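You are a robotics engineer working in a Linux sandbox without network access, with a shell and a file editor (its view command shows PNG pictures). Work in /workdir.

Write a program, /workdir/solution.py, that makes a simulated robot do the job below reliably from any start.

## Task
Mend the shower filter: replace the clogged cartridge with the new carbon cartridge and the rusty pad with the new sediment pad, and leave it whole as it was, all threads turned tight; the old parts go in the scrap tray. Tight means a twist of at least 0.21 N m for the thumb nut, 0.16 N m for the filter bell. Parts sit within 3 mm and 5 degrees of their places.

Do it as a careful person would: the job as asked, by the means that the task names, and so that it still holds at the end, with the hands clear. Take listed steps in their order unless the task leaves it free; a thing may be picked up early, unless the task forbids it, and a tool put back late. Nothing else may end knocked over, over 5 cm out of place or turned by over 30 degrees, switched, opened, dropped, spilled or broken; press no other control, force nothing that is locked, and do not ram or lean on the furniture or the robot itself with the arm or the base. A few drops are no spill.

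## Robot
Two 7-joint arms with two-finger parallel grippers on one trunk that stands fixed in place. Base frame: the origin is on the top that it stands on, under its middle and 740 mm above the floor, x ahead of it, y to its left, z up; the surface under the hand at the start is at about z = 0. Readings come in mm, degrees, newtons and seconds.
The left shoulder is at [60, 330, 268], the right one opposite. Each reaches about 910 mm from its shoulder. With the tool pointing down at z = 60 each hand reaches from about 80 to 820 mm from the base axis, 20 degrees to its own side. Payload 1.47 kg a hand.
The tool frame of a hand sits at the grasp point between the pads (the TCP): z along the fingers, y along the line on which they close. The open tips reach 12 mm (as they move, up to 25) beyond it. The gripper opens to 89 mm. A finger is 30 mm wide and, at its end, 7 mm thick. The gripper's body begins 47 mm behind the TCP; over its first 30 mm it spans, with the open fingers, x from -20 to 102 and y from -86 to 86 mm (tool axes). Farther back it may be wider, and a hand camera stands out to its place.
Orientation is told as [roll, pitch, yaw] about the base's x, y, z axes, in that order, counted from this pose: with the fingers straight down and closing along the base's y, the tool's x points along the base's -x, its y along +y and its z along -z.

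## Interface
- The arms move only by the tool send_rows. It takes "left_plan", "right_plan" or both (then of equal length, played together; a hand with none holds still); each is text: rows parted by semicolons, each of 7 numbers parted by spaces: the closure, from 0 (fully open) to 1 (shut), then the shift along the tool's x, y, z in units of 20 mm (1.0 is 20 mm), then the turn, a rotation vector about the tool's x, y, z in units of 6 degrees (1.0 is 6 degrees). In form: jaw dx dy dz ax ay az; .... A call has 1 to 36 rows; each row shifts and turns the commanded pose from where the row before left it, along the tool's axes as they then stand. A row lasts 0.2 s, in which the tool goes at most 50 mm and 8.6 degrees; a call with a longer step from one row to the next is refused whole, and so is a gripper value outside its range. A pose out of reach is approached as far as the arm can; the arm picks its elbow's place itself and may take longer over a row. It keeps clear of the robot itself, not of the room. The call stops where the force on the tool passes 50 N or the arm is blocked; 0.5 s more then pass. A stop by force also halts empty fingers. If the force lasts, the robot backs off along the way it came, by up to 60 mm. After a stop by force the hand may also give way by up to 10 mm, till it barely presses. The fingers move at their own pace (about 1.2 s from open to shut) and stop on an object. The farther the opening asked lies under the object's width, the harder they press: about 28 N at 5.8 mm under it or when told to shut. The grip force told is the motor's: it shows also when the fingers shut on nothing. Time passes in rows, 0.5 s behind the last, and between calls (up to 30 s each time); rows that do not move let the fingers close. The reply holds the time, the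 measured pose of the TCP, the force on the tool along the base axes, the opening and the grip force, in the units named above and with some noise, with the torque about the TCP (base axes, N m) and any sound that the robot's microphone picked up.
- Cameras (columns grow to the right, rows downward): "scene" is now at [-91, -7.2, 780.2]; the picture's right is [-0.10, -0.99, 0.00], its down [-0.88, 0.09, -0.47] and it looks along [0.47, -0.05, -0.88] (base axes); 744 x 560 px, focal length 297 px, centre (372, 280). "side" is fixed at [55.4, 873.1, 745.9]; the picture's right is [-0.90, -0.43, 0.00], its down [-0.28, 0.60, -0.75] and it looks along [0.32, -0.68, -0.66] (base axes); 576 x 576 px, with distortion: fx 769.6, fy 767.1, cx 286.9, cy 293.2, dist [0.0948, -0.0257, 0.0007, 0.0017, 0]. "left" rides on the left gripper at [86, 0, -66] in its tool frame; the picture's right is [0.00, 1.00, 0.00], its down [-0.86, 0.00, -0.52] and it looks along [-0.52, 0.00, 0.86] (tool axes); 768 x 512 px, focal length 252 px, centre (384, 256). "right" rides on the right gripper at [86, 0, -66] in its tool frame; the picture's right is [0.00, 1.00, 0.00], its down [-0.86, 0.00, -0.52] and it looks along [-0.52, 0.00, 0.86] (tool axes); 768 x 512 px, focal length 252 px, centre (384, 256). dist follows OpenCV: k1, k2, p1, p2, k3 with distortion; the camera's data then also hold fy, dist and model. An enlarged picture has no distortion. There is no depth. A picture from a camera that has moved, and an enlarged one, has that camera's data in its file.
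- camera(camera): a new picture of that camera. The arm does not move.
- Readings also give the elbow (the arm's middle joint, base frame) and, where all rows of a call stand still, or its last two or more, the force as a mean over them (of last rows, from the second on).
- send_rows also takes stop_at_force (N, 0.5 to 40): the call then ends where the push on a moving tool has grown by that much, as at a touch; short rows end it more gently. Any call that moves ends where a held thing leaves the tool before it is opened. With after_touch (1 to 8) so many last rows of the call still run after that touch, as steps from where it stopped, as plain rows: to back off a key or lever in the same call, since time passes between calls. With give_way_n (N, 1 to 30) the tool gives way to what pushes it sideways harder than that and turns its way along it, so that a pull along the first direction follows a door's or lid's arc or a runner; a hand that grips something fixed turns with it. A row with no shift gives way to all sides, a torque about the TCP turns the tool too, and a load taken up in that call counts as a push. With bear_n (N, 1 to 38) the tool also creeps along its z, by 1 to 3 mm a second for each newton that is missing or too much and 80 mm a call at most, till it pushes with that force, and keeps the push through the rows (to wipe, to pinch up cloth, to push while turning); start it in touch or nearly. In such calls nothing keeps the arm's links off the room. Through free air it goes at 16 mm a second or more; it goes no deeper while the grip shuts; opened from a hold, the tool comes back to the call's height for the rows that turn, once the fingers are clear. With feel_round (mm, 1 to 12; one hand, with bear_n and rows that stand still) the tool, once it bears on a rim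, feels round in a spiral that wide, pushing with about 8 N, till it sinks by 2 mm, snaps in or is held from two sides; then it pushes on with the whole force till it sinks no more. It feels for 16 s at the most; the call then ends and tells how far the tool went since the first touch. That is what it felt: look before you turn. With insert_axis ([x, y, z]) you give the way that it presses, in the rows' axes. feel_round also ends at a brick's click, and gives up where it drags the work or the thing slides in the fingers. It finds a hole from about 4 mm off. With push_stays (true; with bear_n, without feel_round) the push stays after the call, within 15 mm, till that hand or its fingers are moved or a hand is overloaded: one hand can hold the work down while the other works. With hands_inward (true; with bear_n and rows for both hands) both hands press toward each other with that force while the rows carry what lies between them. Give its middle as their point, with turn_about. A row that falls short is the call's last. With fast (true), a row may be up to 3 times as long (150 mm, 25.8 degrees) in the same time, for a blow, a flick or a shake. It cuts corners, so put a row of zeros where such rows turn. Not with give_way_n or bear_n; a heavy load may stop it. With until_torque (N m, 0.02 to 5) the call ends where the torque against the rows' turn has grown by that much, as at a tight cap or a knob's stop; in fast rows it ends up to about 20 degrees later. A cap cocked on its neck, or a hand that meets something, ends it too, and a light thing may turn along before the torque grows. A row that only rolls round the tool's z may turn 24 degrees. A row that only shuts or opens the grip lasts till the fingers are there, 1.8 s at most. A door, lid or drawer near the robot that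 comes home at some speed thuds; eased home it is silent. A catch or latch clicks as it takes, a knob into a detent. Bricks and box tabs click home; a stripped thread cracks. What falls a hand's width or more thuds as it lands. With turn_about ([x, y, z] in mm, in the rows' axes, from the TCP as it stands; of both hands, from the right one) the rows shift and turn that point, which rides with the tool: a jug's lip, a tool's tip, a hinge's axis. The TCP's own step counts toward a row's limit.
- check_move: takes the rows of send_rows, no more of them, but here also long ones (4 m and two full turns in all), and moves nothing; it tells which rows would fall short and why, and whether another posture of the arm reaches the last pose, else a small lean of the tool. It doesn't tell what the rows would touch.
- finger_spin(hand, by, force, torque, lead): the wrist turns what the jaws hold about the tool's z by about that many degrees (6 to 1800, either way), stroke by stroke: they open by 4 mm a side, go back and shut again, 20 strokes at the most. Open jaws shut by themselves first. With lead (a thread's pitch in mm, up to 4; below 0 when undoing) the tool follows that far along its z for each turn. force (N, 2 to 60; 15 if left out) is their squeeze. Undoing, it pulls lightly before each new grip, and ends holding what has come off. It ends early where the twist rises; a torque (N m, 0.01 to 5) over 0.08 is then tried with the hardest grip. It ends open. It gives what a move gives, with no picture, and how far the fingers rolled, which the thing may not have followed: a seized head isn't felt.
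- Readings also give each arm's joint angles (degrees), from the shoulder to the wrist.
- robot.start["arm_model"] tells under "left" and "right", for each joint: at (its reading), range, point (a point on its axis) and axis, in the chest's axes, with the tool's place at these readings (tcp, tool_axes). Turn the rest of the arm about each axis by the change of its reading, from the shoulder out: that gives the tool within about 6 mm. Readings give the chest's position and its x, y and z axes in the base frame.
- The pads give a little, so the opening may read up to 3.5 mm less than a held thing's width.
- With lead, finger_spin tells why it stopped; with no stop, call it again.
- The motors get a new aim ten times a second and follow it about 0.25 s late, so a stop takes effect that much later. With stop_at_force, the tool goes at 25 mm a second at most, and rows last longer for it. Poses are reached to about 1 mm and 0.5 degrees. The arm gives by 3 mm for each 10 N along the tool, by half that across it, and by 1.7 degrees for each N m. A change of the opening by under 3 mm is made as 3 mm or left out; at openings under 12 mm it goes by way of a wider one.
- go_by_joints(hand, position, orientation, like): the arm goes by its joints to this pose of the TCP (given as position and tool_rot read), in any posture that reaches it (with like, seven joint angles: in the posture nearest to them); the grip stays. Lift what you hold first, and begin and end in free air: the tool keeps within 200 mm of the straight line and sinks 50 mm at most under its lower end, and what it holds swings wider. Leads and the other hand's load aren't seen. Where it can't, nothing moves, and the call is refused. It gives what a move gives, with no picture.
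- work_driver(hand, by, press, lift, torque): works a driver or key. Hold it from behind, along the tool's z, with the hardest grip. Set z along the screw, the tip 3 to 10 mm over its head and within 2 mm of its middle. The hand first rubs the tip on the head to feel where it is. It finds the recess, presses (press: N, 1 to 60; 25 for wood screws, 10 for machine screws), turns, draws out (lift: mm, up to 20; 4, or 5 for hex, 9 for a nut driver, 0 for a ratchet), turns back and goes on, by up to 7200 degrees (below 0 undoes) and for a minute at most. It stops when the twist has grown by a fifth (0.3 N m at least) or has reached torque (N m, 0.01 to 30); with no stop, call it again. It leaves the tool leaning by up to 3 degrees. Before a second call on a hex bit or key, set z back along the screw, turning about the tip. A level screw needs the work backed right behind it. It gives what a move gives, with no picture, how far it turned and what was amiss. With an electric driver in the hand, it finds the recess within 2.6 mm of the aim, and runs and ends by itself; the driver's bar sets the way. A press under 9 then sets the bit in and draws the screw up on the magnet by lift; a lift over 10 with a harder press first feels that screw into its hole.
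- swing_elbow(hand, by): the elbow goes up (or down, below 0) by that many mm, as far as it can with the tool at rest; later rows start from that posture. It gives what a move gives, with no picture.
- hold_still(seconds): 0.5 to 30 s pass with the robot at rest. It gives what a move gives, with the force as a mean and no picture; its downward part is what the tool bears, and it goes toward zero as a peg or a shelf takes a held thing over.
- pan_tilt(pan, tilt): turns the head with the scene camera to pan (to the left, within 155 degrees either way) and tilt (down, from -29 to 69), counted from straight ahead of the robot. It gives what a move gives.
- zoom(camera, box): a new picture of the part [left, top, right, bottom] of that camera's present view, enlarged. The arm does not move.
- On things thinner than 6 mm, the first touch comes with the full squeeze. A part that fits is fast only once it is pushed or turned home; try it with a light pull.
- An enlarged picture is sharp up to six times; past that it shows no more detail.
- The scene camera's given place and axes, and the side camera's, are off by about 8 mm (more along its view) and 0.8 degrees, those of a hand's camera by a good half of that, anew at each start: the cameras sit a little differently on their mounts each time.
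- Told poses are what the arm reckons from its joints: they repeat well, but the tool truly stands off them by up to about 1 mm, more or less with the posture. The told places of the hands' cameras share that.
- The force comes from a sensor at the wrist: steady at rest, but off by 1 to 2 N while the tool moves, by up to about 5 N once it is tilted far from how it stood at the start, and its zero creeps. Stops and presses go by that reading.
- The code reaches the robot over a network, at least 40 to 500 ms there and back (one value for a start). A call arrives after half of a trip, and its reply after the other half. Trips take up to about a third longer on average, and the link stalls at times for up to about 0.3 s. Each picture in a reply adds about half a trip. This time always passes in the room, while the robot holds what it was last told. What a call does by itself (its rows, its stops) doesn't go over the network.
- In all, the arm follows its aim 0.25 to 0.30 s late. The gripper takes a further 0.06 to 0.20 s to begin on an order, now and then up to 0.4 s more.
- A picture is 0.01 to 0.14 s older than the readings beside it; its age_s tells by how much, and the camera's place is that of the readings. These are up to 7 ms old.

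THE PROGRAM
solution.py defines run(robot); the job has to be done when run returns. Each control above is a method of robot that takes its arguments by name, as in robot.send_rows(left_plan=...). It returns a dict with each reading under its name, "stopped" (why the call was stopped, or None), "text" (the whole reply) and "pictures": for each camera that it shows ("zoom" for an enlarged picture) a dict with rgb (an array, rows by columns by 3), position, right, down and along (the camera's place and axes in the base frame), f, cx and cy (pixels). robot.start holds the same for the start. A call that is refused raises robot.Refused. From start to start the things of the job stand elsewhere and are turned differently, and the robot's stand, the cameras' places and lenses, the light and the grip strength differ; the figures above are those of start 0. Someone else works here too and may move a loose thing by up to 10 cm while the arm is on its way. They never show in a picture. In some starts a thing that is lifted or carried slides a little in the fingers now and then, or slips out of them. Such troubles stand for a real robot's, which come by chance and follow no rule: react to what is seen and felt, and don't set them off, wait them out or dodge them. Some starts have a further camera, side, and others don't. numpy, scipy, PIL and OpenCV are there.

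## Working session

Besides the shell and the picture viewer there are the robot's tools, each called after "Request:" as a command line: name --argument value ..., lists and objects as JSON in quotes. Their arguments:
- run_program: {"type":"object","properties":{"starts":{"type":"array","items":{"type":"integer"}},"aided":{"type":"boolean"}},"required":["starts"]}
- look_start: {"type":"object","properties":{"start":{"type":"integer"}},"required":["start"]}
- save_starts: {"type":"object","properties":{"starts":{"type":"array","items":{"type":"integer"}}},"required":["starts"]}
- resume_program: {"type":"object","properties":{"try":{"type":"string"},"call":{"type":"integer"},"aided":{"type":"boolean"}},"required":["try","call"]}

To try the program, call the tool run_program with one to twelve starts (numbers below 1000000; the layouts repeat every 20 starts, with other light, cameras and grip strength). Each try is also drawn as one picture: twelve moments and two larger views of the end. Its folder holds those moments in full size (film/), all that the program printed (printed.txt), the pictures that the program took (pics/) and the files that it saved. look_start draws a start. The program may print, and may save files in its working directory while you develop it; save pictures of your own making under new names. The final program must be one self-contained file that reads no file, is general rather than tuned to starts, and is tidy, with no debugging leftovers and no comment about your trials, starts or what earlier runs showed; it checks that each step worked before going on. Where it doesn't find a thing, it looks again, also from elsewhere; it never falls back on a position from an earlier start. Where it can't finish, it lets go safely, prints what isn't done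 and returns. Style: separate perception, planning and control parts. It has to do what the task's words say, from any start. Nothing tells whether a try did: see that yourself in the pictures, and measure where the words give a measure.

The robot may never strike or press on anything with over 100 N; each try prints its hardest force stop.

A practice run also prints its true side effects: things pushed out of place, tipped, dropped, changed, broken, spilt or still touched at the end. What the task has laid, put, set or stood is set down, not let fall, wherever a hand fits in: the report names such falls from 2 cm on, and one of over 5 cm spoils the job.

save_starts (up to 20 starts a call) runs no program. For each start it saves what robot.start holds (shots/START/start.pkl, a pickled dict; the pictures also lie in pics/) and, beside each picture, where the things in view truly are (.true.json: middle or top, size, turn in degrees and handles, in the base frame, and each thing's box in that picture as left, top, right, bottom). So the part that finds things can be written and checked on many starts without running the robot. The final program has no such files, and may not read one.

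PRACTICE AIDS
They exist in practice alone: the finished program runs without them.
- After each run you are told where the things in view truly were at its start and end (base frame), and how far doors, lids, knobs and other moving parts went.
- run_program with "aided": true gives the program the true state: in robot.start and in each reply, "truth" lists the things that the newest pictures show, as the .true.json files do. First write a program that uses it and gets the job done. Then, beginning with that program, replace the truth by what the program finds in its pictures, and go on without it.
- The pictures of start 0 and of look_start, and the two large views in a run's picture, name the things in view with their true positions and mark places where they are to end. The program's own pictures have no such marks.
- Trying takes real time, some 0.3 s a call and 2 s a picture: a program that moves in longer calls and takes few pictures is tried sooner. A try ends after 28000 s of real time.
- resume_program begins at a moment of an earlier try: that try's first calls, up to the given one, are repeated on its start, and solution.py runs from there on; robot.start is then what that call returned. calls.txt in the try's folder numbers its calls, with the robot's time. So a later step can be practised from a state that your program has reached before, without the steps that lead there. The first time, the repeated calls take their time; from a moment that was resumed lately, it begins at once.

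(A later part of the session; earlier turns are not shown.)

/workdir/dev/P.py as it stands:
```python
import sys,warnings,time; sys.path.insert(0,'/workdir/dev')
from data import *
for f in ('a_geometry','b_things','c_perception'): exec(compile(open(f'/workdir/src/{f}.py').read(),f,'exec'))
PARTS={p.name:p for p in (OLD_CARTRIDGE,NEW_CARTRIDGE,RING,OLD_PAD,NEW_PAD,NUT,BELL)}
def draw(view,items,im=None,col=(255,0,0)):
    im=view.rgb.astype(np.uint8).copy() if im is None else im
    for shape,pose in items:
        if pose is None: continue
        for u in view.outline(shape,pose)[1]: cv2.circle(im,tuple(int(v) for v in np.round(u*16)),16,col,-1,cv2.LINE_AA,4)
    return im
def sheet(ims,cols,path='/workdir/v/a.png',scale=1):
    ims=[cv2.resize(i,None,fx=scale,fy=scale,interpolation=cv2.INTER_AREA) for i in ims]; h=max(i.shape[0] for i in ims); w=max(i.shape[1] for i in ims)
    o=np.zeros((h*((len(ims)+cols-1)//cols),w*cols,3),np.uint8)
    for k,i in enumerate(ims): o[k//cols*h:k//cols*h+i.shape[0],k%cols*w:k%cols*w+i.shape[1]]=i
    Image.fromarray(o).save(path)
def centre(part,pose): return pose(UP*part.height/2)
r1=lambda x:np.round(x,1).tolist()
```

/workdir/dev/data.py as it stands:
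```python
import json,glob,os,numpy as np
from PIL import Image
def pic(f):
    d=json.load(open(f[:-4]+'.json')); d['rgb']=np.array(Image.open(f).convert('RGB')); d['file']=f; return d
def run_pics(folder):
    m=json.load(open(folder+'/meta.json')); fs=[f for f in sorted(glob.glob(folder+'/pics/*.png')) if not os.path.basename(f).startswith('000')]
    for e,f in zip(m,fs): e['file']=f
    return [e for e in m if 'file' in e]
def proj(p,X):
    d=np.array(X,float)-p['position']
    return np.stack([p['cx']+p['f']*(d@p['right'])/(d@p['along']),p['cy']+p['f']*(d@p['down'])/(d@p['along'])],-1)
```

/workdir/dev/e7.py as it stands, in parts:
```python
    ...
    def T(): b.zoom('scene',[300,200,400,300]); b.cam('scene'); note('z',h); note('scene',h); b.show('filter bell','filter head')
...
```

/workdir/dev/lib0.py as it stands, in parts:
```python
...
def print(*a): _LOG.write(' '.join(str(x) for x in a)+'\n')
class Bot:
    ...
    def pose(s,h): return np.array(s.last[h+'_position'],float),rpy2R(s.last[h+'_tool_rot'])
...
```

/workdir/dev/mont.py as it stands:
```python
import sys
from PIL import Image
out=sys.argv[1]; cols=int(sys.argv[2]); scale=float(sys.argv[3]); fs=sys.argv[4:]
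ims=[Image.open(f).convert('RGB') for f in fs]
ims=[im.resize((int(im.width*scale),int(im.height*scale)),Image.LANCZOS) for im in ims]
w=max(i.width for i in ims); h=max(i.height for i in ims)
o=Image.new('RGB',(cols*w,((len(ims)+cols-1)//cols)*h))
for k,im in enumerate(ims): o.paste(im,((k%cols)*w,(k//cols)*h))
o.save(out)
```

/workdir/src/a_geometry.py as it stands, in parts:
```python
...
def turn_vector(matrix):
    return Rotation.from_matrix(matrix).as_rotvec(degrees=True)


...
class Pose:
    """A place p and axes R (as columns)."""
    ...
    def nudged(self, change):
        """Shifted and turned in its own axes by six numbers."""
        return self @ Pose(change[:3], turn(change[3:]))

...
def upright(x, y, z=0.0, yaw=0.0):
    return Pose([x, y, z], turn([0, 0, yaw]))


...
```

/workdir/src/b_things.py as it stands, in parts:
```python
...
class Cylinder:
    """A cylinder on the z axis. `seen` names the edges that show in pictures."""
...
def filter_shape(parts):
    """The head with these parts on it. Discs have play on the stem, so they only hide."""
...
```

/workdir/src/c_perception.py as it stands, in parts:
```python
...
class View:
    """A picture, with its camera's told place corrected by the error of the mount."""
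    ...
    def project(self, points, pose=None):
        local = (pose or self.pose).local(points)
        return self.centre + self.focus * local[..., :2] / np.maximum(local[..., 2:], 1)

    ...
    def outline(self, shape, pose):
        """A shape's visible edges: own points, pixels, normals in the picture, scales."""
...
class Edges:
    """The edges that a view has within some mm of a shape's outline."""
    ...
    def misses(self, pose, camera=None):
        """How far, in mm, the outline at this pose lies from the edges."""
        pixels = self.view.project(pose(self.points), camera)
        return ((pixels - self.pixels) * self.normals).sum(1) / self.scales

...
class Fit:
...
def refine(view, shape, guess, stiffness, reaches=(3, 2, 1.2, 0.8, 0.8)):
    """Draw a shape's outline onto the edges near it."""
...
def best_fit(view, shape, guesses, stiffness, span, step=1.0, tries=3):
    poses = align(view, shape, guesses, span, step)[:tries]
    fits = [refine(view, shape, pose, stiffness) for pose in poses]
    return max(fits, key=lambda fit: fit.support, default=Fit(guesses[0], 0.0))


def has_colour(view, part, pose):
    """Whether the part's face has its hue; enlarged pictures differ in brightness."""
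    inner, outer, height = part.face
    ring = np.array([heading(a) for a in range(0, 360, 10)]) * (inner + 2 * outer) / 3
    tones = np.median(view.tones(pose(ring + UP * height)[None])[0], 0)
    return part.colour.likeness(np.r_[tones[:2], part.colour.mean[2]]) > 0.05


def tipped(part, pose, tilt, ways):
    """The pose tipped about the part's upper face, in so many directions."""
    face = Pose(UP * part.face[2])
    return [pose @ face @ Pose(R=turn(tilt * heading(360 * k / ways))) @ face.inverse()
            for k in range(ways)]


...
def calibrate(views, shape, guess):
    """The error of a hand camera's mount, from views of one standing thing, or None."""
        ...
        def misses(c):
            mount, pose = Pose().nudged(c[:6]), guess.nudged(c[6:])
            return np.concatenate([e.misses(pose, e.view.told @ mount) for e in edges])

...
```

View /workdir/v/a.png

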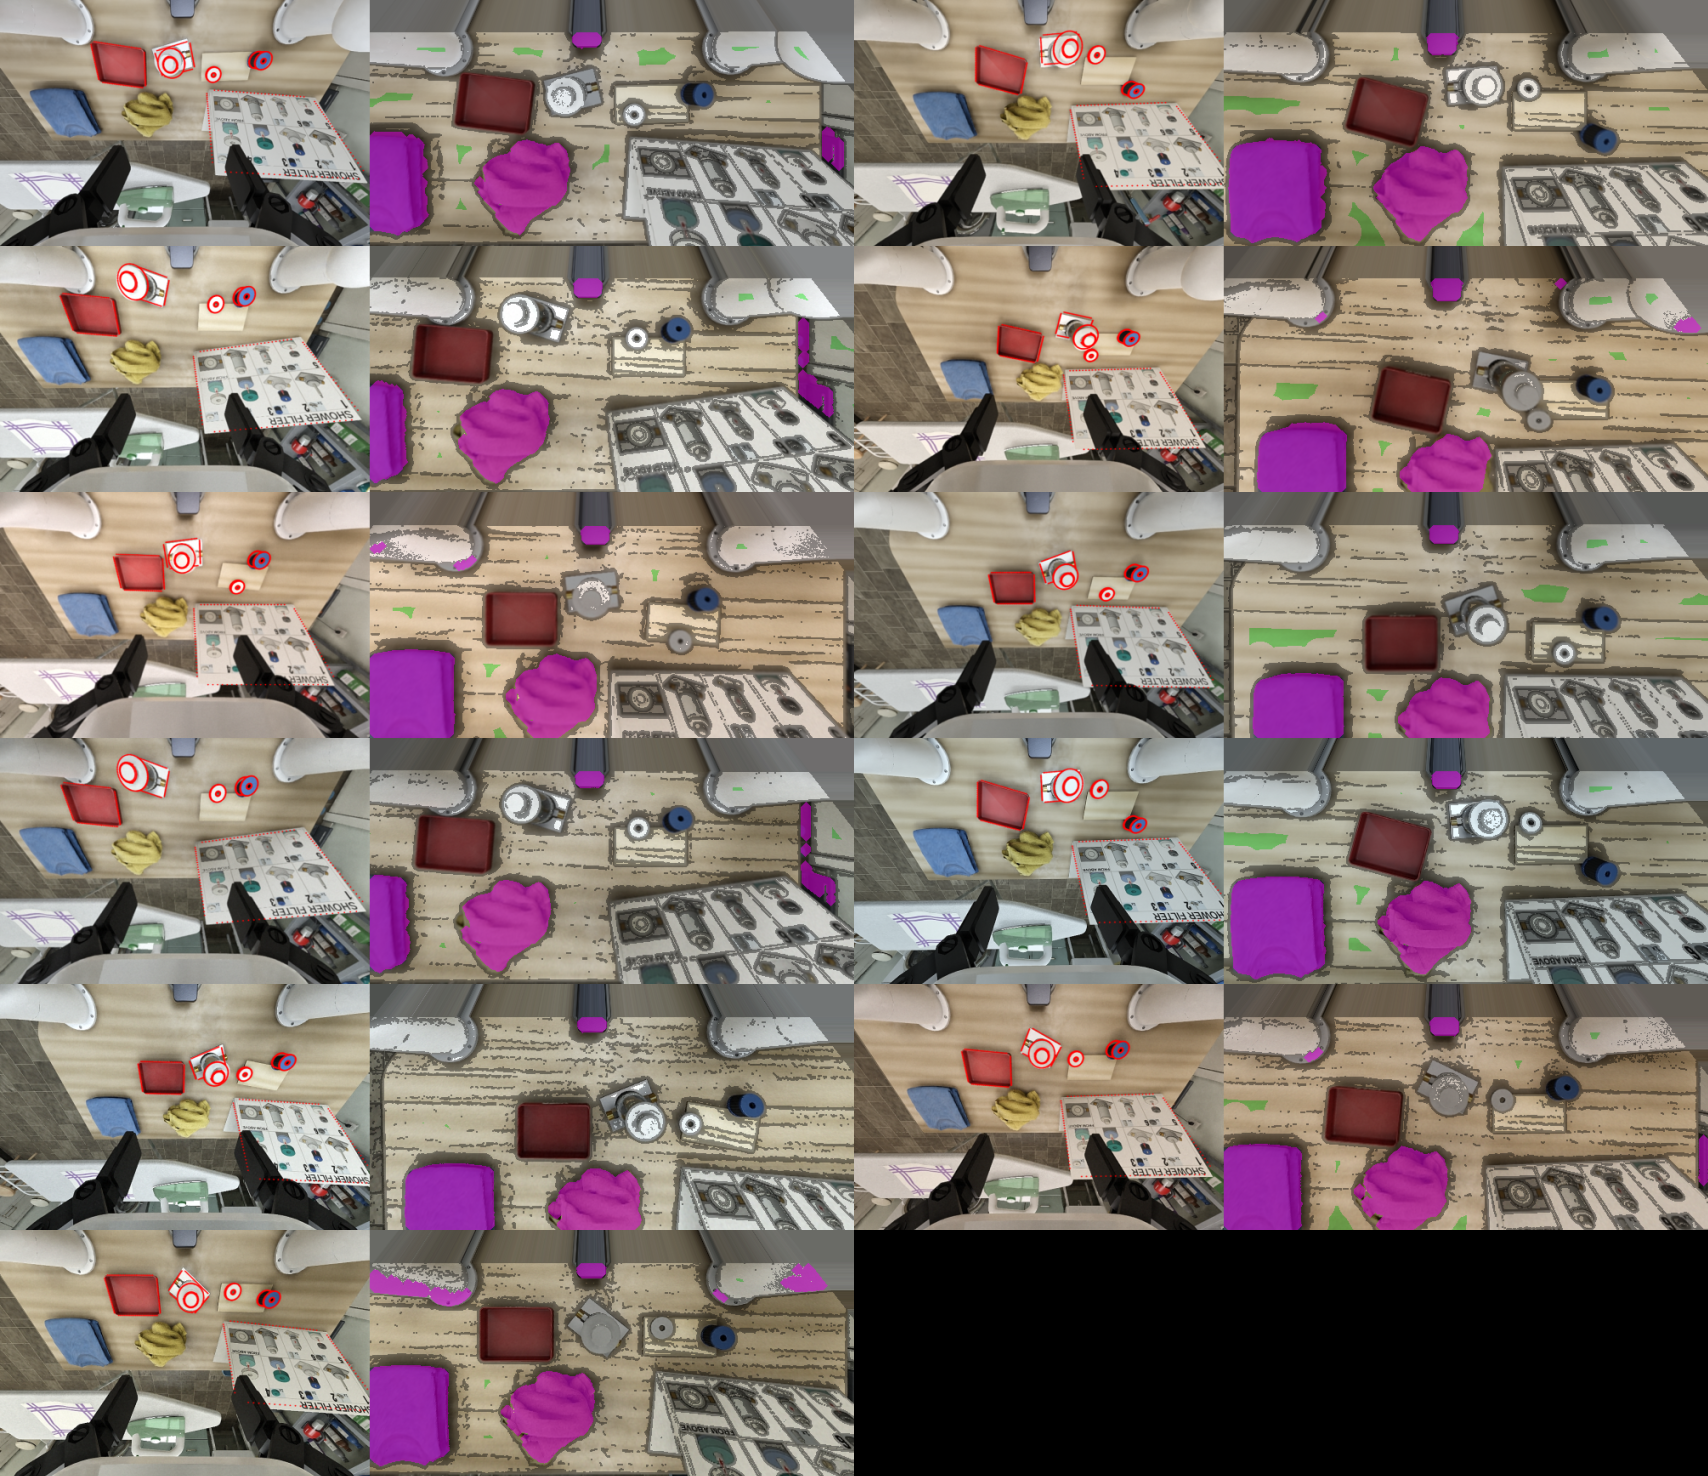

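```bash
cd /workdir; python - <<'E'
exec(open('/workdir/dev/P.py').read())
for d in sorted(glob.glob('runs/01[02]_start*'))[:6]:
    if not os.path.exists(d+'/meta.json'): continue
    es=run_pics(d); print(d,[(e['tag'],e.get('hand','')[:1]) for e in es])
e=es[0]; print(e.keys()); 
for k,v in e['truth'].items(): print(k,{a:b for a,b in v.items() if a not in('name','box','handles')})
E
```

```text
runs/010_start12 [('over', 'r'), ('overR', 'r'), ('overL', 'r'), ('scene', 'r'), ('cal', 'r'), ('cal', 'r'), ('cal', 'r'), ('cal', 'r'), ('cal', 'r'), ('mid', 'r'), ('new sediment pad', 'r'), ('mid', 'r'), ('scene', 'r'), ('scene', 'r'), ('scene', 'r')]
runs/010_start13 [('over', 'r'), ('overR', 'r'), ('overL', 'r'), ('scene', 'r'), ('cal', 'r'), ('cal', 'r'), ('cal', 'r'), ('cal', 'r'), ('cal', 'r'), ('mid', 'r')]
runs/010_start7 [('over', 'r'), ('overR', 'r'), ('overL', 'r'), ('scene', 'r'), ('mid', 'r'), ('new sediment pad', 'r'), ('cal', 'l'), ('cal', 'l'), ('cal', 'l'), ('cal', 'l'), ('cal', 'l'), ('mid', 'l'), ('scene', 'l'), ('scene', 'l'), ('scene', 'l')]
runs/010_start9 [('over', 'r'), ('overR', 'r'), ('overL', 'r'), ('scene', 'r'), ('cal', 'r'), ('cal', 'r'), ('cal', 'r'), ('cal', 'r'), ('cal', 'r'), ('mid', 'r'), ('new carbon cartridge', 'r'), ('mid', 'r'), ('new sediment pad', 'r'), ('mid', 'r'), ('scene', 'r'), ('scene', 'r'), ('scene', 'r')]
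runs/012_start22 [('over', 'l'), ('new carbon cartridge', 'l'), ('new sediment pad', 'l'), ('bell', 'l'), ('home', 'l'), ('over', 'r'), ('new carbon cartridge', 'r'), ('new sediment pad', 'r'), ('bell', 'r'), ('home', 'r')]
runs/012_start23 [('over', 'l'), ('new carbon cartridge', 'l'), ('new sediment pad', 'l'), ('bell', 'l'), ('home', 'l'), ('over', 'r'), ('new carbon cartridge', 'r'), ('new sediment pad', 'r'), ('bell', 'r'), ('home', 'r')]
dict_keys(['tag', 'hand', 'p', 'r', 'w', 'truth', 'file'])
filter head {'centre': [214.0, 71.0, 64.0], 'size': [120.0, 84.0, 128.0], 'yaw': -71.0, 'tilt': 0, 'foot_top_z': [0.0, 128.0]}
new carbon cartridge {'centre': [230.0, 350.0, 26.0], 'size': [50.0, 48.0, 42.0], 'yaw': -110.0, 'tilt': 13, 'foot_top_z': [-1.0, 53.0]}
mineral ring {'centre': [214.0, 71.0, 96.0], 'size': [50.0, 48.0, 16.0], 'yaw': -71.0, 'tilt': 0, 'foot_top_z': [88.0, 104.0]}
new sediment pad {'centre': [311.0, 276.0, 14.0], 'size': [50.0, 48.0, 12.0], 'yaw': -57.0, 'tilt': 0, 'foot_top_z': [8.0, 20.0]}
thumb nut {'centre': [214.0, 71.0, 123.0], 'size': [30.0, 30.0, 14.0], 'yaw': -71.0, 'tilt': 0, 'foot_top_z': [116.0, 130.0]}
filter bell {'centre': [214.0, 71.0, 102.0], 'size': [68.0, 66.0, 131.0], 'yaw': -71.0, 'tilt': 0, 'foot_top_z': [36.0, 167.0]}
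clogged cartridge {'centre': [214.0, 71.0, 67.0], 'size': [50.0, 48.0, 42.0], 'yaw': -71.0, 'tilt': 0, 'foot_top_z': [46.0, 88.0]}
rusty pad {'centre': [214.0, 71.0, 110.0], 'size': [50.0, 48.0, 12.0], 'yaw': -71.0, 'tilt': 0, 'foot_top_z': [104.0, 116.0]}
scrap {'top': [285.0, -95.0, 4.0], 'size': [154.0, 114.0], 'yaw': -90.0}
shower filter leaflet {'centre': [467.0, 351.0, 133.0], 'size': [420.0, 193.0, 265.0], 'yaw': -91.0, 'tilt': 0, 'foot_top_z': [0.0, 265.0]}
scrap tray {'centre': [285.0, -95.0, 15.0], 'size': [160.0, 120.0, 30.0], 'yaw': -90.0, 'tilt': 0, 'foot_top_z': [0.0, 30.0]}
yellow t-shirt {'centre': [470.0, 4.0, 28.0], 'corners': [[379.0, 82.0, 13.0], [454.0, -106.0, 11.0], [587.0, -44.0, 7.0], [475.0, 104.0, 38.0]], 'top_z': 73.0, 'own_corners': [[407.0, 22.0, 2.0], [436.0, -65.0, 2.0], [466.0, -92.0, 1.0], [426.0, 86.0, 1.0]], 'lies_open': 0.2, 'neck': [570.0, -17.0, 2.0]}
spares board {'centre': [290.0, 291.0, 4.0], 'size': [170.0, 90.0, 8.0], 'yaw': -92.0, 'tilt': 0, 'foot_top_z': [0.0, 8.0]}
folded blue t-shirt {'centre': [477.0, -320.0, 10.0], 'size': [189.0, 229.0, 21.0], 'yaw': -91.0, 'tilt': 0, 'foot_top_z': [-2.0, 22.0]}
```

```bash
cd /workdir; cat > dev/t_part.py <<'E'
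exec(open('/workdir/dev/P.py').read())
ims=[]
for d in sorted(glob.glob('runs/01[02]_start*')):
    if not os.path.exists(d+'/meta.json'): continue
    es=run_pics(d); mounts={}; woods={}
    for e in es:
        if e['tag'] in('over','mid') and e['hand'] not in woods: woods[e['hand']]=View(pic(e['file']),Pose()).wood
    cal=[e for e in es if e['tag']=='cal']
    if cal:
        h=cal[0]['hand']; T=cal[0]['truth']['filter head']; t0=time.time()
        g=upright(T['centre'][0]+4,T['centre'][1]-5,0,T['yaw']+2)
        m=calibrate([View(pic(e['file']),Pose(),woods[h]) for e in cal],filter_shape([BELL]),g)
        print(d,'mount',None if m is None else (r1(m.p),np.round(turn_vector(m.R),2)),round(time.time()-t0,1)); mounts[h]=m
    for e in es:
        if e['tag'] in PARTS and e['tag'] in e['truth']:
            part=PARTS[e['tag']]; T=e['truth'][e['tag']]; v=View(pic(e['file']),mounts.get(e['hand']) or Pose(),woods[e['hand']])
            g=Pose([T['centre'][0]+3,T['centre'][1]-4,5]); t0=time.time()
            f=best_fit(v,part.shape,[g]+tipped(part,g,14,8),FREE_PART,16)
            print('  ',e['hand'][0],part.name[-9:],'sup %.2f'%f.support,'err',r1(centre(part,f.pose)-T['centre']),'tilt %.1f'%f.pose.tilt,T['tilt'],'col',has_colour(v,part,f.pose),round(time.time()-t0,1))
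            ims.append(draw(v,[(part.shape,f.pose)]))
sheet(ims[:24],4,scale=.55)
E
python dev/t_part.py
```

```text
runs/010_start12 mount ([7.3, 2.3, 3.5], array([-0.36, -0.17,  0.53])) 0.8
   r iment pad sup 1.00 err [-0.3, 0.4, -1.1] tilt 0.8 0 col True 0.1
runs/010_start13 mount ([7.9, -5.8, -1.8], array([ 0.28, -0.12, -0.01])) 0.8
runs/010_start7 mount ([-4.0, -2.2, 6.3], array([-0.32, -0.23, -0.28])) 0.8
   r iment pad sup 0.91 err [-2.3, 5.7, -4.0] tilt 0.8 0 col True 0.1
runs/010_start9 mount ([-2.9, -1.6, -8.8], array([ 0.25,  0.22, -0.46])) 0.8
   r cartridge sup 0.75 err [0.3, 0.6, -0.3] tilt 1.9 0 col True 0.2
   r iment pad sup 0.89 err [0.6, 0.1, -0.5] tilt 17.4 18 col True 0.1
   l cartridge sup 0.69 err [3.1, 6.8, -5.9] tilt 13.0 13 col True 0.2
   l iment pad sup 0.88 err [3.2, 7.7, -7.9] tilt 0.6 0 col True 0.1
   r cartridge sup 0.73 err [-3.8, -2.6, -0.7] tilt 12.4 13 col True 0.2
   r iment pad sup 0.88 err [-3.7, -2.2, -2.6] tilt 0.3 0 col True 0.1
   l cartridge sup 0.70 err [2.2, -4.0, -5.6] tilt 12.3 13 col True 0.2
   l iment pad sup 0.87 err [1.9, -3.7, -5.5] tilt 0.7 0 col True 0.1
   r cartridge sup 0.72 err [-4.4, 0.1, 14.4] tilt 12.3 13 col True 0.2
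   r iment pad sup 0.90 err [-3.4, 5.1, 7.9] tilt 0.7 0 col True 0.1
   l cartridge sup 0.75 err [-2.7, -3.3, -1.8] tilt 11.3 12 col True 0.2
   l iment pad sup 0.89 err [-2.8, -0.3, -9.0] tilt 8.9 0 col True 0.1
   r cartridge sup 0.75 err [-5.2, -1.6, 8.3] tilt 11.3 12 col True 0.2
   r iment pad sup 0.84 err [-3.5, -1.1, 3.4] tilt 14.6 0 col True 0.1
   l cartridge sup 0.66 err [-3.1, -1.9, 2.0] tilt 14.2 13 col True 0.2
   l iment pad sup 0.90 err [-0.7, 2.5, -3.2] tilt 17.0 17 col True 0.1
   r cartridge sup 0.59 err [-0.5, 0.5, 3.8] tilt 13.0 13 col True 0.2
   r iment pad sup 0.89 err [0.2, 4.3, -2.1] tilt 16.9 17 col True 0.1
   l cartridge sup 0.79 err [-9.0, 0.3, 6.0] tilt 13.0 13 col True 0.2
   l iment pad sup 0.93 err [-6.4, 5.8, -1.4] tilt 0.9 0 col True 0.1
   r cartridge sup 0.70 err [3.8, -4.8, 0.1] tilt 13.0 13 col True 0.2
   r iment pad sup 0.89 err [4.8, -0.3, -6.0] tilt 0.6 0 col True 0.1
   l cartridge sup 0.73 err [1.4, -2.0, 1.0] tilt 13.1 14 col True 0.2
   l iment pad sup 0.98 err [2.1, -0.5, -1.3] tilt 1.1 0 col True 0.1
   r cartridge sup 0.71 err [7.0, 5.0, 0.9] tilt 13.7 14 col True 0.2
   r iment pad sup 0.93 err [6.6, 6.1, -2.1] tilt 1.2 0 col True 0.1
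   l cartridge sup 0.72 err [-5.6, 0.2, 2.6] tilt 2.6 0 col True 0.2
   l iment pad sup 0.98 err [-4.9, 1.7, 0.5] tilt 0.5 0 col True 0.1
   r cartridge sup 0.69 err [-6.1, 0.9, 3.5] tilt 0.6 0 col True 0.2
   r iment pad sup 0.97 err [-5.3, 0.7, 4.1] tilt 0.2 0 col True 0.1
```

View /workdir/v/a.png

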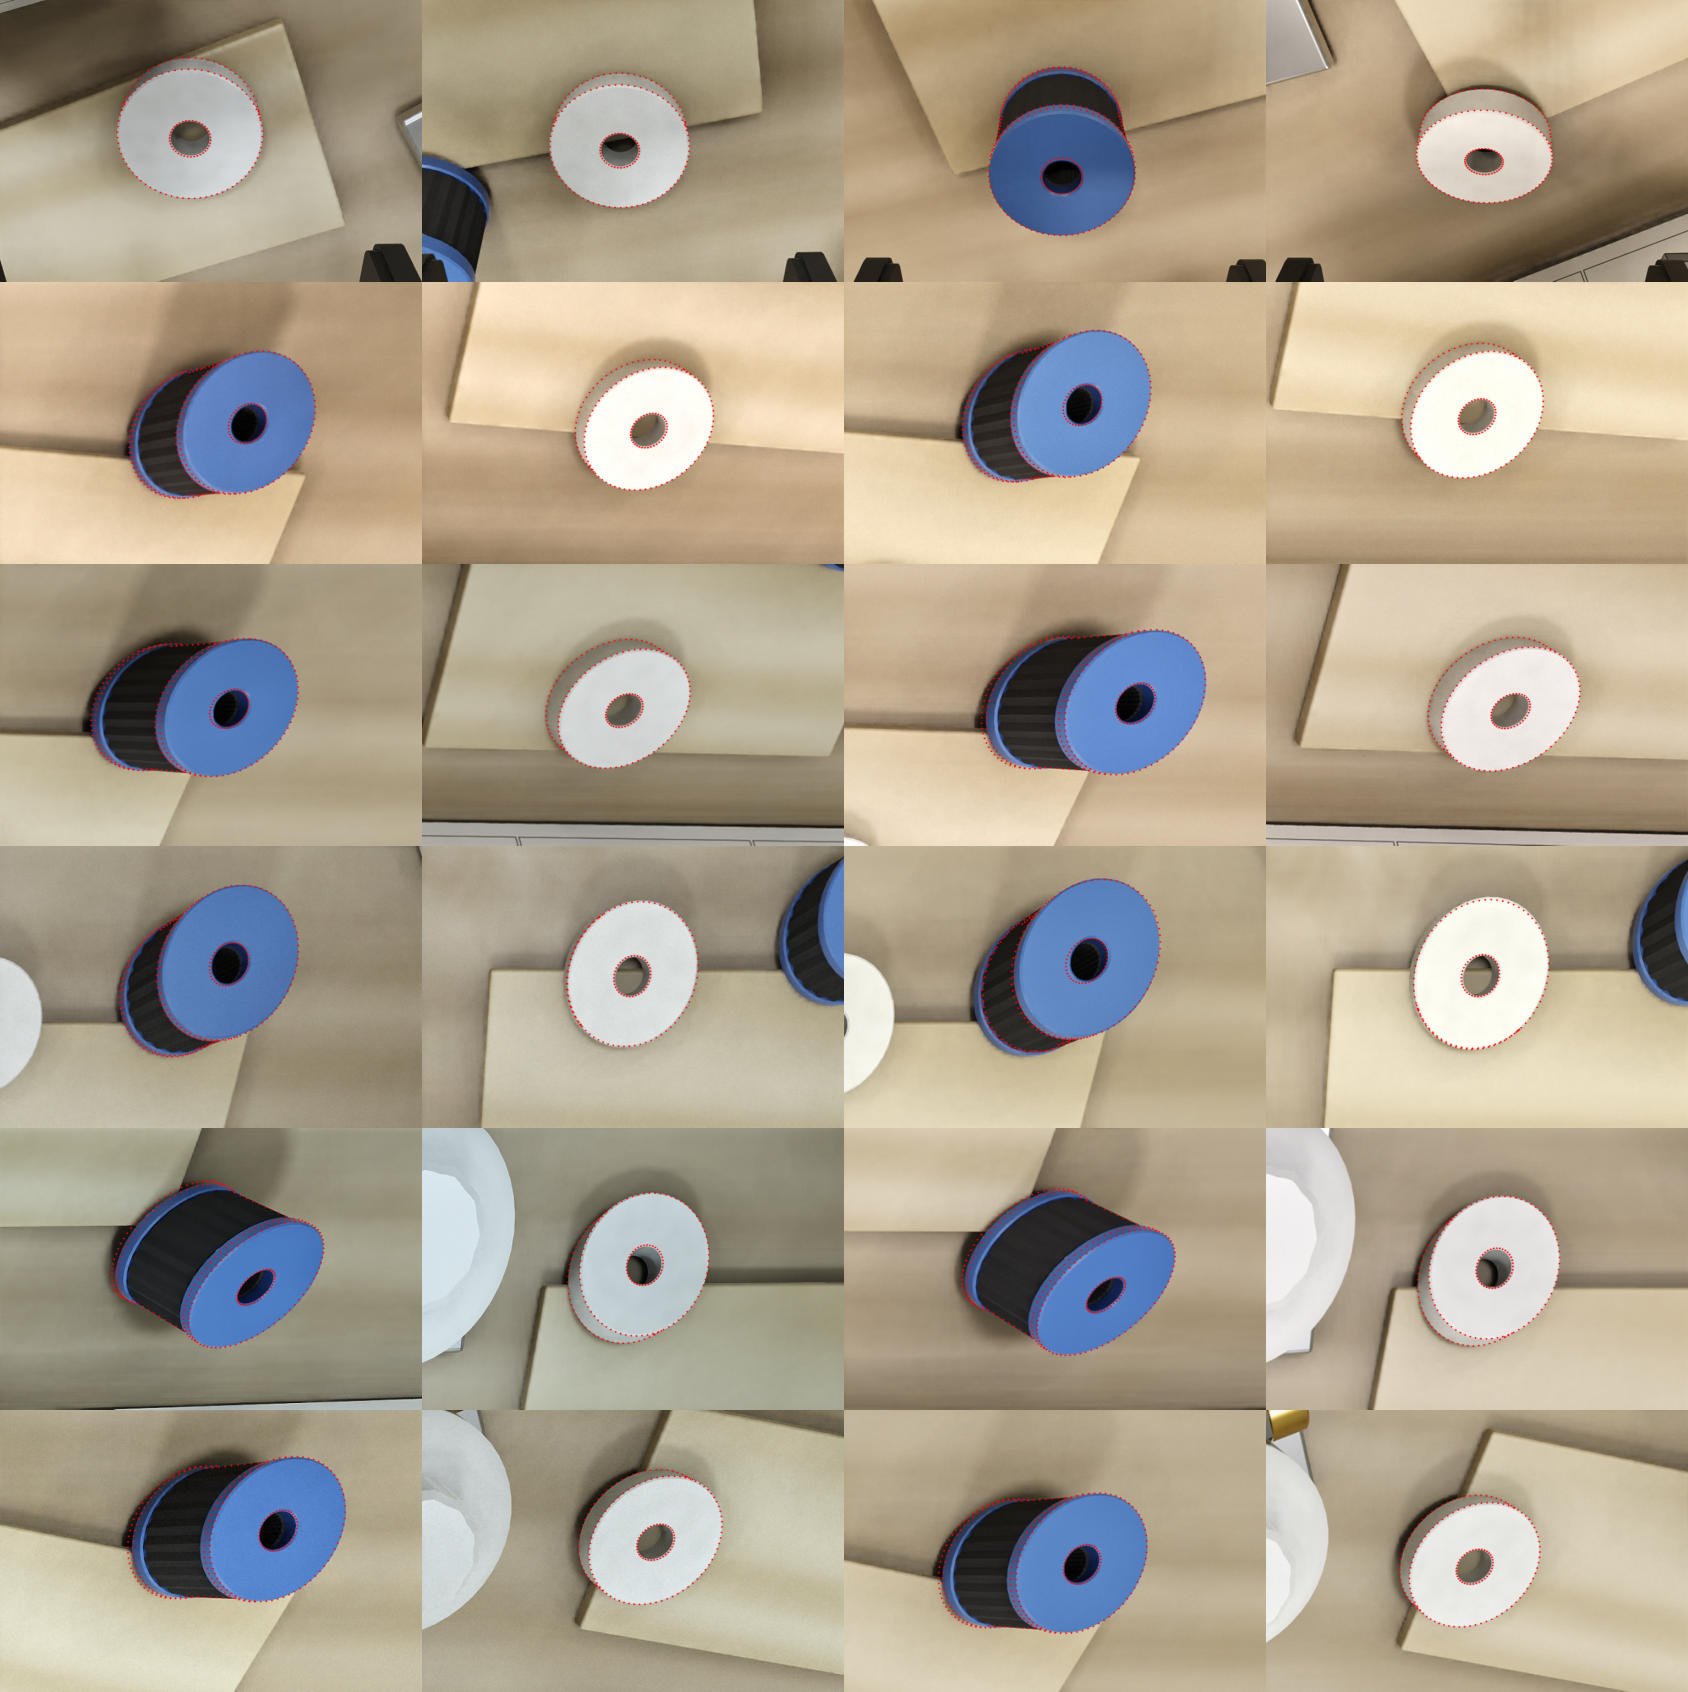

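```bash
cd /workdir; cat > dev/t_dims.py <<'E'
exec(open('/workdir/dev/P.py').read())
ims=[]
for d,h,tag in (('runs/012_start33','right','new carbon cartridge'),('runs/012_start23','right','new carbon cartridge'),('runs/010_start9','right','new carbon cartridge'),('runs/010_start9','right','new sediment pad')):
    es=run_pics(d); e=[e for e in es if e['tag']==tag and e['hand']==h][0]
    part=PARTS[tag]; T=e['truth'][tag]; v=View(pic(e['file']),Pose(),np.array([180,160,130]))
    g=Pose([T['centre'][0],T['centre'][1],5]); f=best_fit(v,part.shape,[g]+tipped(part,g,14,8),FREE_PART,16)
    c=v.project(centre(part,f.pose)).astype(int); im=v.rgb.astype(np.uint8); im=(255*(im/255)**.7).astype(np.uint8)
    x0,y0=max(c[0]-200,0),max(c[1]-200,0); big=cv2.resize(im[y0:y0+400,x0:x0+400],None,fx=2,fy=2,interpolation=cv2.INTER_CUBIC)
    for u in v.outline(part.shape,f.pose)[1]: cv2.circle(big,tuple(int(v) for v in np.round(((u-[x0,y0])*2+.5)*16)),18,(255,0,0),-1,cv2.LINE_AA,4)
    ims.append(big)
sheet(ims,2)
E
python dev/t_dims.py
```

```text
(no output)
```

View /workdir/v/a.png

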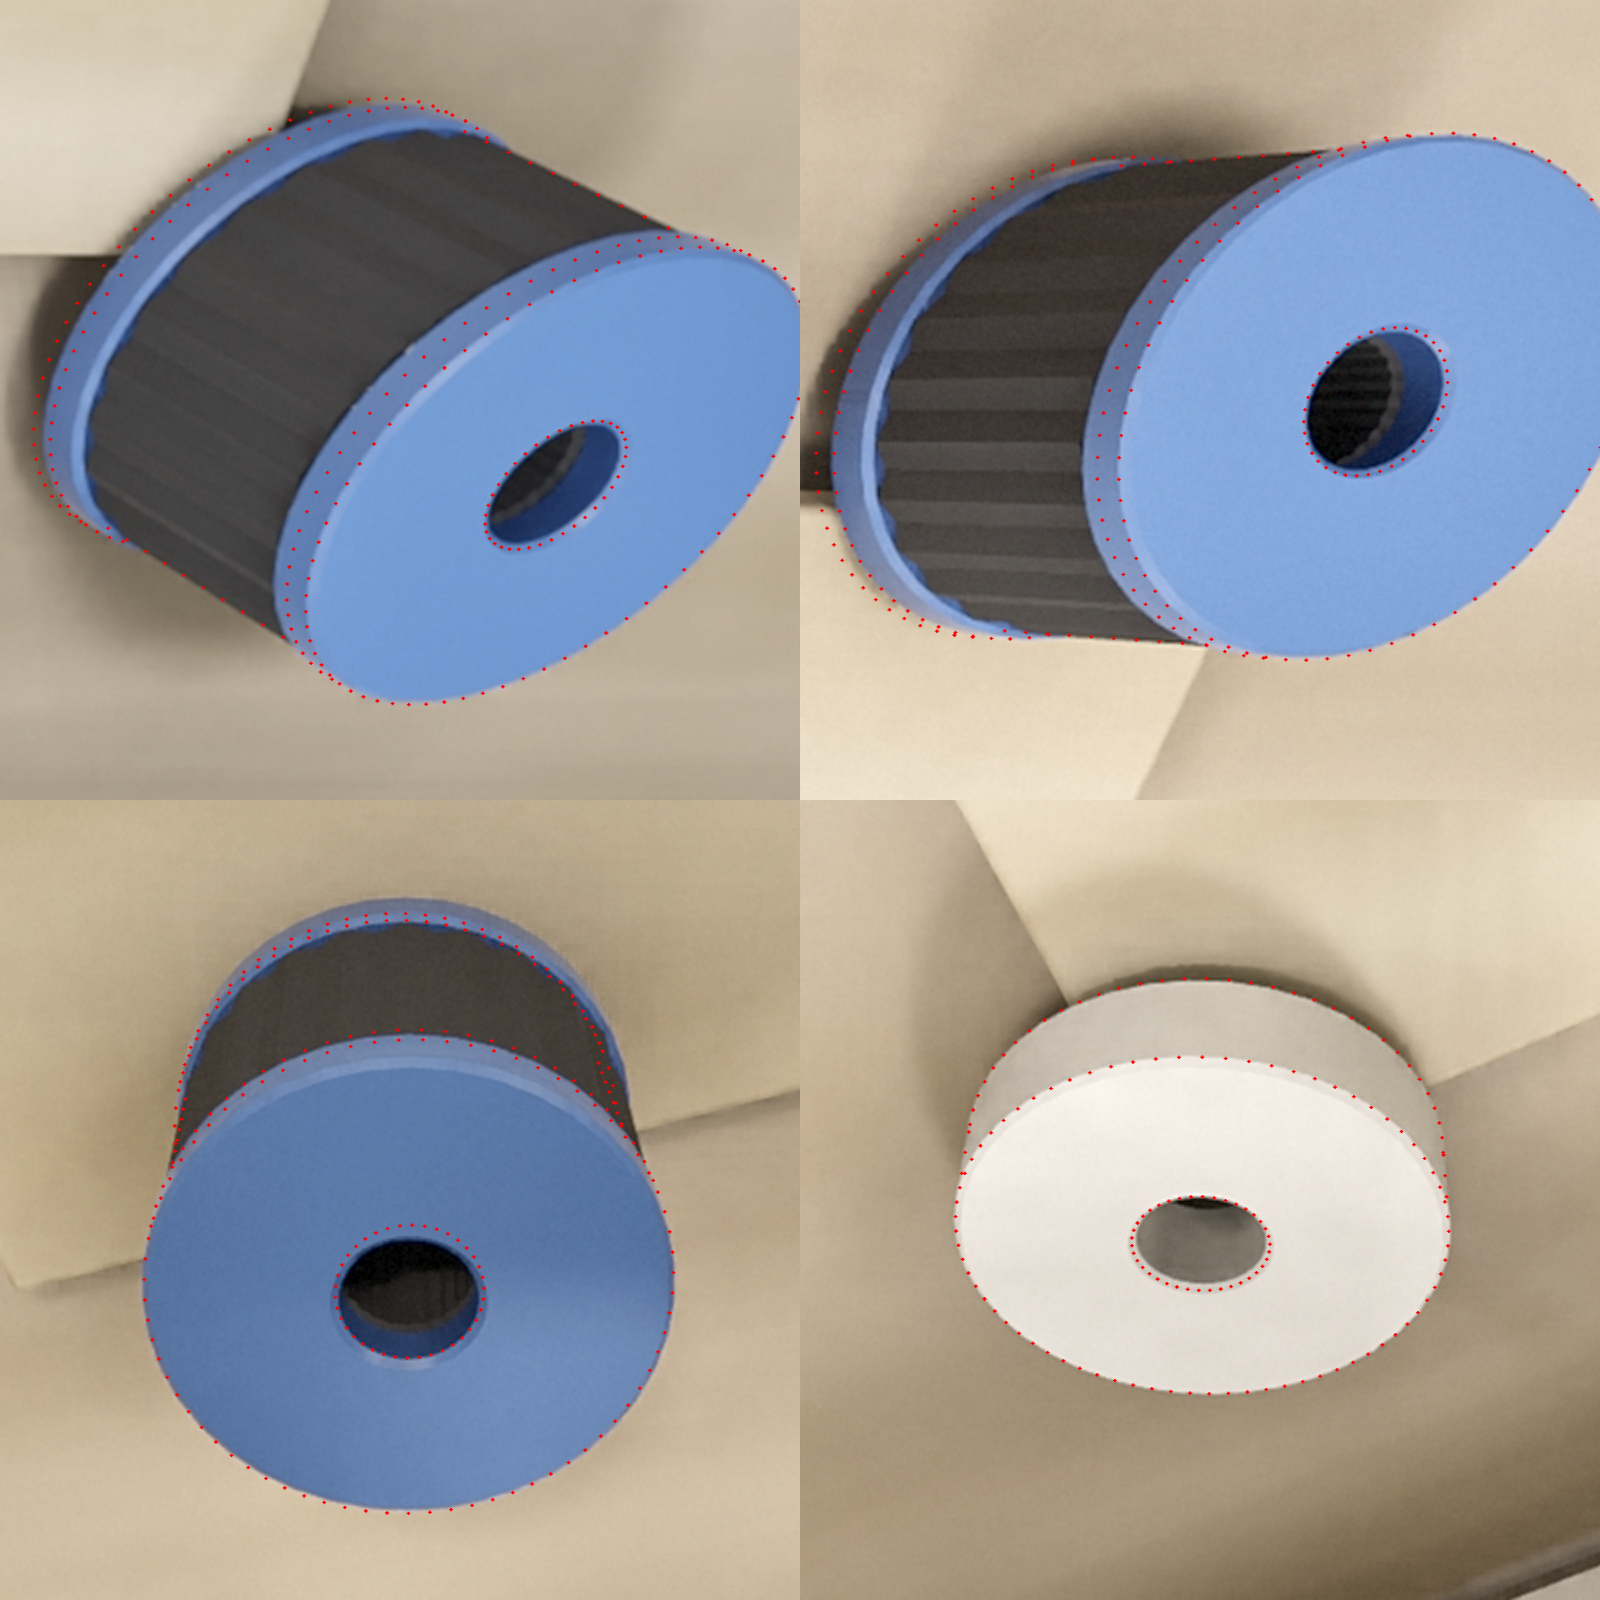

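```bash
cd /workdir; cat > dev/dims.py <<'E'
# joint fit of circle radii/heights over many views
def fit_dims(items,shape,fixed=(),its=5,stiff=None):
    shape=list(shape); poses=[p for _,p in items]
    for it in range(its):
        fits=[refine(v,shape,p,FREE_PART if stiff is None else stiff,(1.5,1,.8,.6)) for (v,_),p in zip(items,poses)]; poses=[f.pose for f in fits]
        E=[Edges(v,shape,p,0.9) for (v,_),p in zip(items,poses)]
        keys=[(i,k) for i,s in enumerate(shape) if isinstance(s,Cylinder) and s.seen for k in('radius','top','foot') if (k=='radius' or k in s.seen) and (i,k) not in fixed]
        base=[e.points.copy() for e in E]
        def res(x):
            out=[]
            for j,(e,b,p) in enumerate(zip(E,base,poses)):
                q=b.copy(); r=np.hypot(b[:,0],b[:,1])
                for (i,k),dx in zip(keys,x):
                    s=shape[i]; m=(abs(r-s.radius)<1e-6)&(b[:,2]>s.foot-1e-6)&(b[:,2]<s.top+1e-6)
                    if k=='radius': q[m,:2]*=1+dx/s.radius
                    else: q[m&(abs(b[:,2]-getattr(s,k))<1e-6),2]+=dx
                e.points=q; c=x[len(keys)+5*j:len(keys)+5*j+5]; out.append(e.misses(p.nudged(np.r_[c,0]))*e.weights)
                out.append(c*np.sqrt((FREE_PART if stiff is None else stiff)[:5])*.3)
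            return np.concatenate(out+[.3*x[:len(keys)]])
        x=least_squares(res,np.zeros(len(keys)+5*len(E)),loss='cauchy',f_scale=.25,max_nfev=12).x
        for (i,k),dx in zip(keys,x): shape[i]=replace(shape[i],**{k:round(float(getattr(shape[i],k)+dx),2)})
        print(it,'sup',np.round([f.support for f in fits],2).tolist())
    for s in shape: print(s)
    return shape,poses
E
cat > dev/t_dims.py <<'E'
exec(open('/workdir/dev/P.py').read()); exec(open('/workdir/dev/dims.py').read())
for part,shape,fixed in ((NEW_CARTRIDGE,(Cylinder(24.8,0.7,4.5,'top foot'),Cylinder(23.6,6,36,'side foot'),Cylinder(24.9,36.5,41.3,'top foot'),Cylinder(6.5,0.7,41.4,'top')),[(2,'top'),(2,'radius')]),
    (NEW_PAD,(Cylinder(24.9,.7,11.3,'top foot side'),Cylinder(6.5,.7,11.4,'top foot')),[(0,'top'),(0,'radius')])):
    items=[];Ts=[]
    for d in sorted(glob.glob('runs/01[02]_start*')):
        if not os.path.exists(d+'/meta.json'): continue
        for e in run_pics(d):
            if e['tag']==part.name and e['tag'] in e['truth']:
                T=e['truth'][e['tag']]; v=View(pic(e['file']),Pose(),np.array([180,160,130])); g=Pose([*T['centre'][:2],5])
                items.append((v,best_fit(v,shape,[g]+tipped(part,g,14,8),FREE_PART,16,tries=9).pose)); Ts.append(T['tilt'])
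    s,poses=fit_dims(items,shape,fixed)
    print([(round(p.tilt,1),t) for p,t in zip(poses,Ts)])
E
python dev/t_dims.py
```

```text
0 sup [0.9599999785423279, 0.949999988079071, 0.9599999785423279, 0.8999999761581421, 0.9100000262260437, 0.9399999976158142, 0.949999988079071, 0.8399999737739563, 0.8500000238418579, 0.9200000166893005, 0.8999999761581421, 0.9300000071525574, 0.9300000071525574, 0.9300000071525574, 0.9200000166893005]
1 sup [0.9800000190734863, 0.9700000286102295, 0.9700000286102295, 0.9800000190734863, 0.9700000286102295, 0.949999988079071, 0.9599999785423279, 1.0, 1.0, 0.9900000095367432, 0.9700000286102295, 0.9800000190734863, 0.9700000286102295, 0.9700000286102295, 0.9800000190734863]
2 sup [0.9700000286102295, 0.949999988079071, 0.9700000286102295, 0.9700000286102295, 0.9900000095367432, 0.949999988079071, 0.9599999785423279, 1.0, 0.9900000095367432, 0.9900000095367432, 0.9700000286102295, 0.9800000190734863, 0.9599999785423279, 0.9700000286102295, 0.9700000286102295]
3 sup [0.9800000190734863, 0.9599999785423279, 0.9700000286102295, 0.9700000286102295, 0.9900000095367432, 0.9599999785423279, 0.9599999785423279, 1.0, 0.9900000095367432, 0.9900000095367432, 0.9599999785423279, 0.9800000190734863, 0.949999988079071, 0.9700000286102295, 0.9800000190734863]
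4 sup [0.9800000190734863, 0.9599999785423279, 0.9700000286102295, 0.9800000190734863, 0.9800000190734863, 0.9599999785423279, 0.9599999785423279, 1.0, 0.9900000095367432, 0.9900000095367432, 0.9599999785423279, 0.9700000286102295, 0.9599999785423279, 0.9700000286102295, 0.9800000190734863]
Cylinder(radius=24.96, foot=0.79, top=5.36, seen='top foot')
Cylinder(radius=24.27, foot=6.46, top=36, seen='side foot')
Cylinder(radius=24.9, foot=36.62, top=41.3, seen='top foot')
Cylinder(radius=6.56, foot=0.7, top=41.38, seen='top')
[(0.6, 0), (13.3, 13), (13.0, 13), (12.4, 13), (12.4, 13), (12.1, 12), (12.6, 12), (13.4, 13), (12.6, 13), (12.7, 13), (12.9, 13), (13.4, 14), (14.0, 14), (0.4, 0), (0.1, 0)]
0 sup [0.9900000095367432, 0.9900000095367432, 1.0, 0.9900000095367432, 0.9800000190734863, 0.9700000286102295, 0.9900000095367432, 0.9399999976158142, 0.9700000286102295, 1.0, 0.9900000095367432, 0.9900000095367432, 1.0, 0.9900000095367432, 0.9900000095367432, 0.9900000095367432, 0.9900000095367432]
1 sup [0.9900000095367432, 0.9900000095367432, 1.0, 0.9900000095367432, 0.9800000190734863, 0.9700000286102295, 0.9900000095367432, 0.9399999976158142, 0.9700000286102295, 1.0, 0.9900000095367432, 0.9900000095367432, 1.0, 0.9900000095367432, 0.9900000095367432, 0.9900000095367432, 0.9900000095367432]
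2 sup [0.9900000095367432, 1.0, 1.0, 0.9900000095367432, 0.9700000286102295, 0.9700000286102295, 0.9900000095367432, 0.9399999976158142, 0.9700000286102295, 1.0, 0.9900000095367432, 0.9900000095367432, 1.0, 0.9900000095367432, 0.9900000095367432, 0.9900000095367432, 0.9900000095367432]
3 sup [0.9900000095367432, 0.9900000095367432, 1.0, 0.9900000095367432, 0.9800000190734863, 0.9700000286102295, 0.9800000190734863, 0.9399999976158142, 0.9700000286102295, 1.0, 0.9900000095367432, 0.9900000095367432, 1.0, 0.9900000095367432, 0.9900000095367432, 0.9900000095367432, 0.9900000095367432]
4 sup [0.9900000095367432, 0.9900000095367432, 1.0, 0.9900000095367432, 0.9700000286102295, 0.9700000286102295, 0.9800000190734863, 0.9399999976158142, 0.9700000286102295, 1.0, 0.9900000095367432, 0.9900000095367432, 1.0, 0.9900000095367432, 0.9900000095367432, 0.9900000095367432, 0.9900000095367432]
Cylinder(radius=24.9, foot=0.73, top=11.3, seen='top foot side')
Cylinder(radius=6.59, foot=0.7, top=11.34, seen='top foot')
[(0.6, 0), (0.2, 0), (17.4, 18), (0.5, 0), (0.6, 0), (0.7, 0), (0.3, 0), (0.6, 0), (0.2, 0), (17.3, 17), (17.1, 17), (0.4, 0), (0.2, 0), (0.1, 0), (0.9, 0), (0.2, 0), (0.3, 0)]
```

```bash
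cd /workdir; python - <<'E'
import glob,os
fs=[]
for r,ns in (('005',['099']),('006',['109','173','184','204','223','244']),('007',['255','258','262']),('008',['268','274','284','290','300','307','316','323']),('009',['393','400'])):
    for n in ns: fs+=glob.glob(f'runs/{r}_start0/pics/{n}*.png')
print(fs)
os.system('python dev/mont.py v/a.png 4 0.6 '+' '.join(fs))
E
```

```text
['runs/005_start0/pics/099_zoom.png', 'runs/006_start0/pics/109_zoom.png', 'runs/006_start0/pics/173_zoom.png', 'runs/006_start0/pics/184_zoom.png', 'runs/006_start0/pics/204_zoom.png', 'runs/006_start0/pics/223_zoom.png', 'runs/006_start0/pics/244_zoom.png', 'runs/007_start0/pics/255_zoom.png', 'runs/007_start0/pics/258_zoom.png', 'runs/007_start0/pics/262_zoom.png', 'runs/008_start0/pics/268_zoom.png', 'runs/008_start0/pics/274_zoom.png', 'runs/008_start0/pics/284_zoom.png', 'runs/008_start0/pics/290_zoom.png', 'runs/008_start0/pics/300_zoom.png', 'runs/008_start0/pics/307_zoom.png', 'runs/008_start0/pics/316_zoom.png', 'runs/008_start0/pics/323_zoom.png', 'runs/009_start0/pics/393_zoom.png', 'runs/009_start0/pics/400_zoom.png']
```

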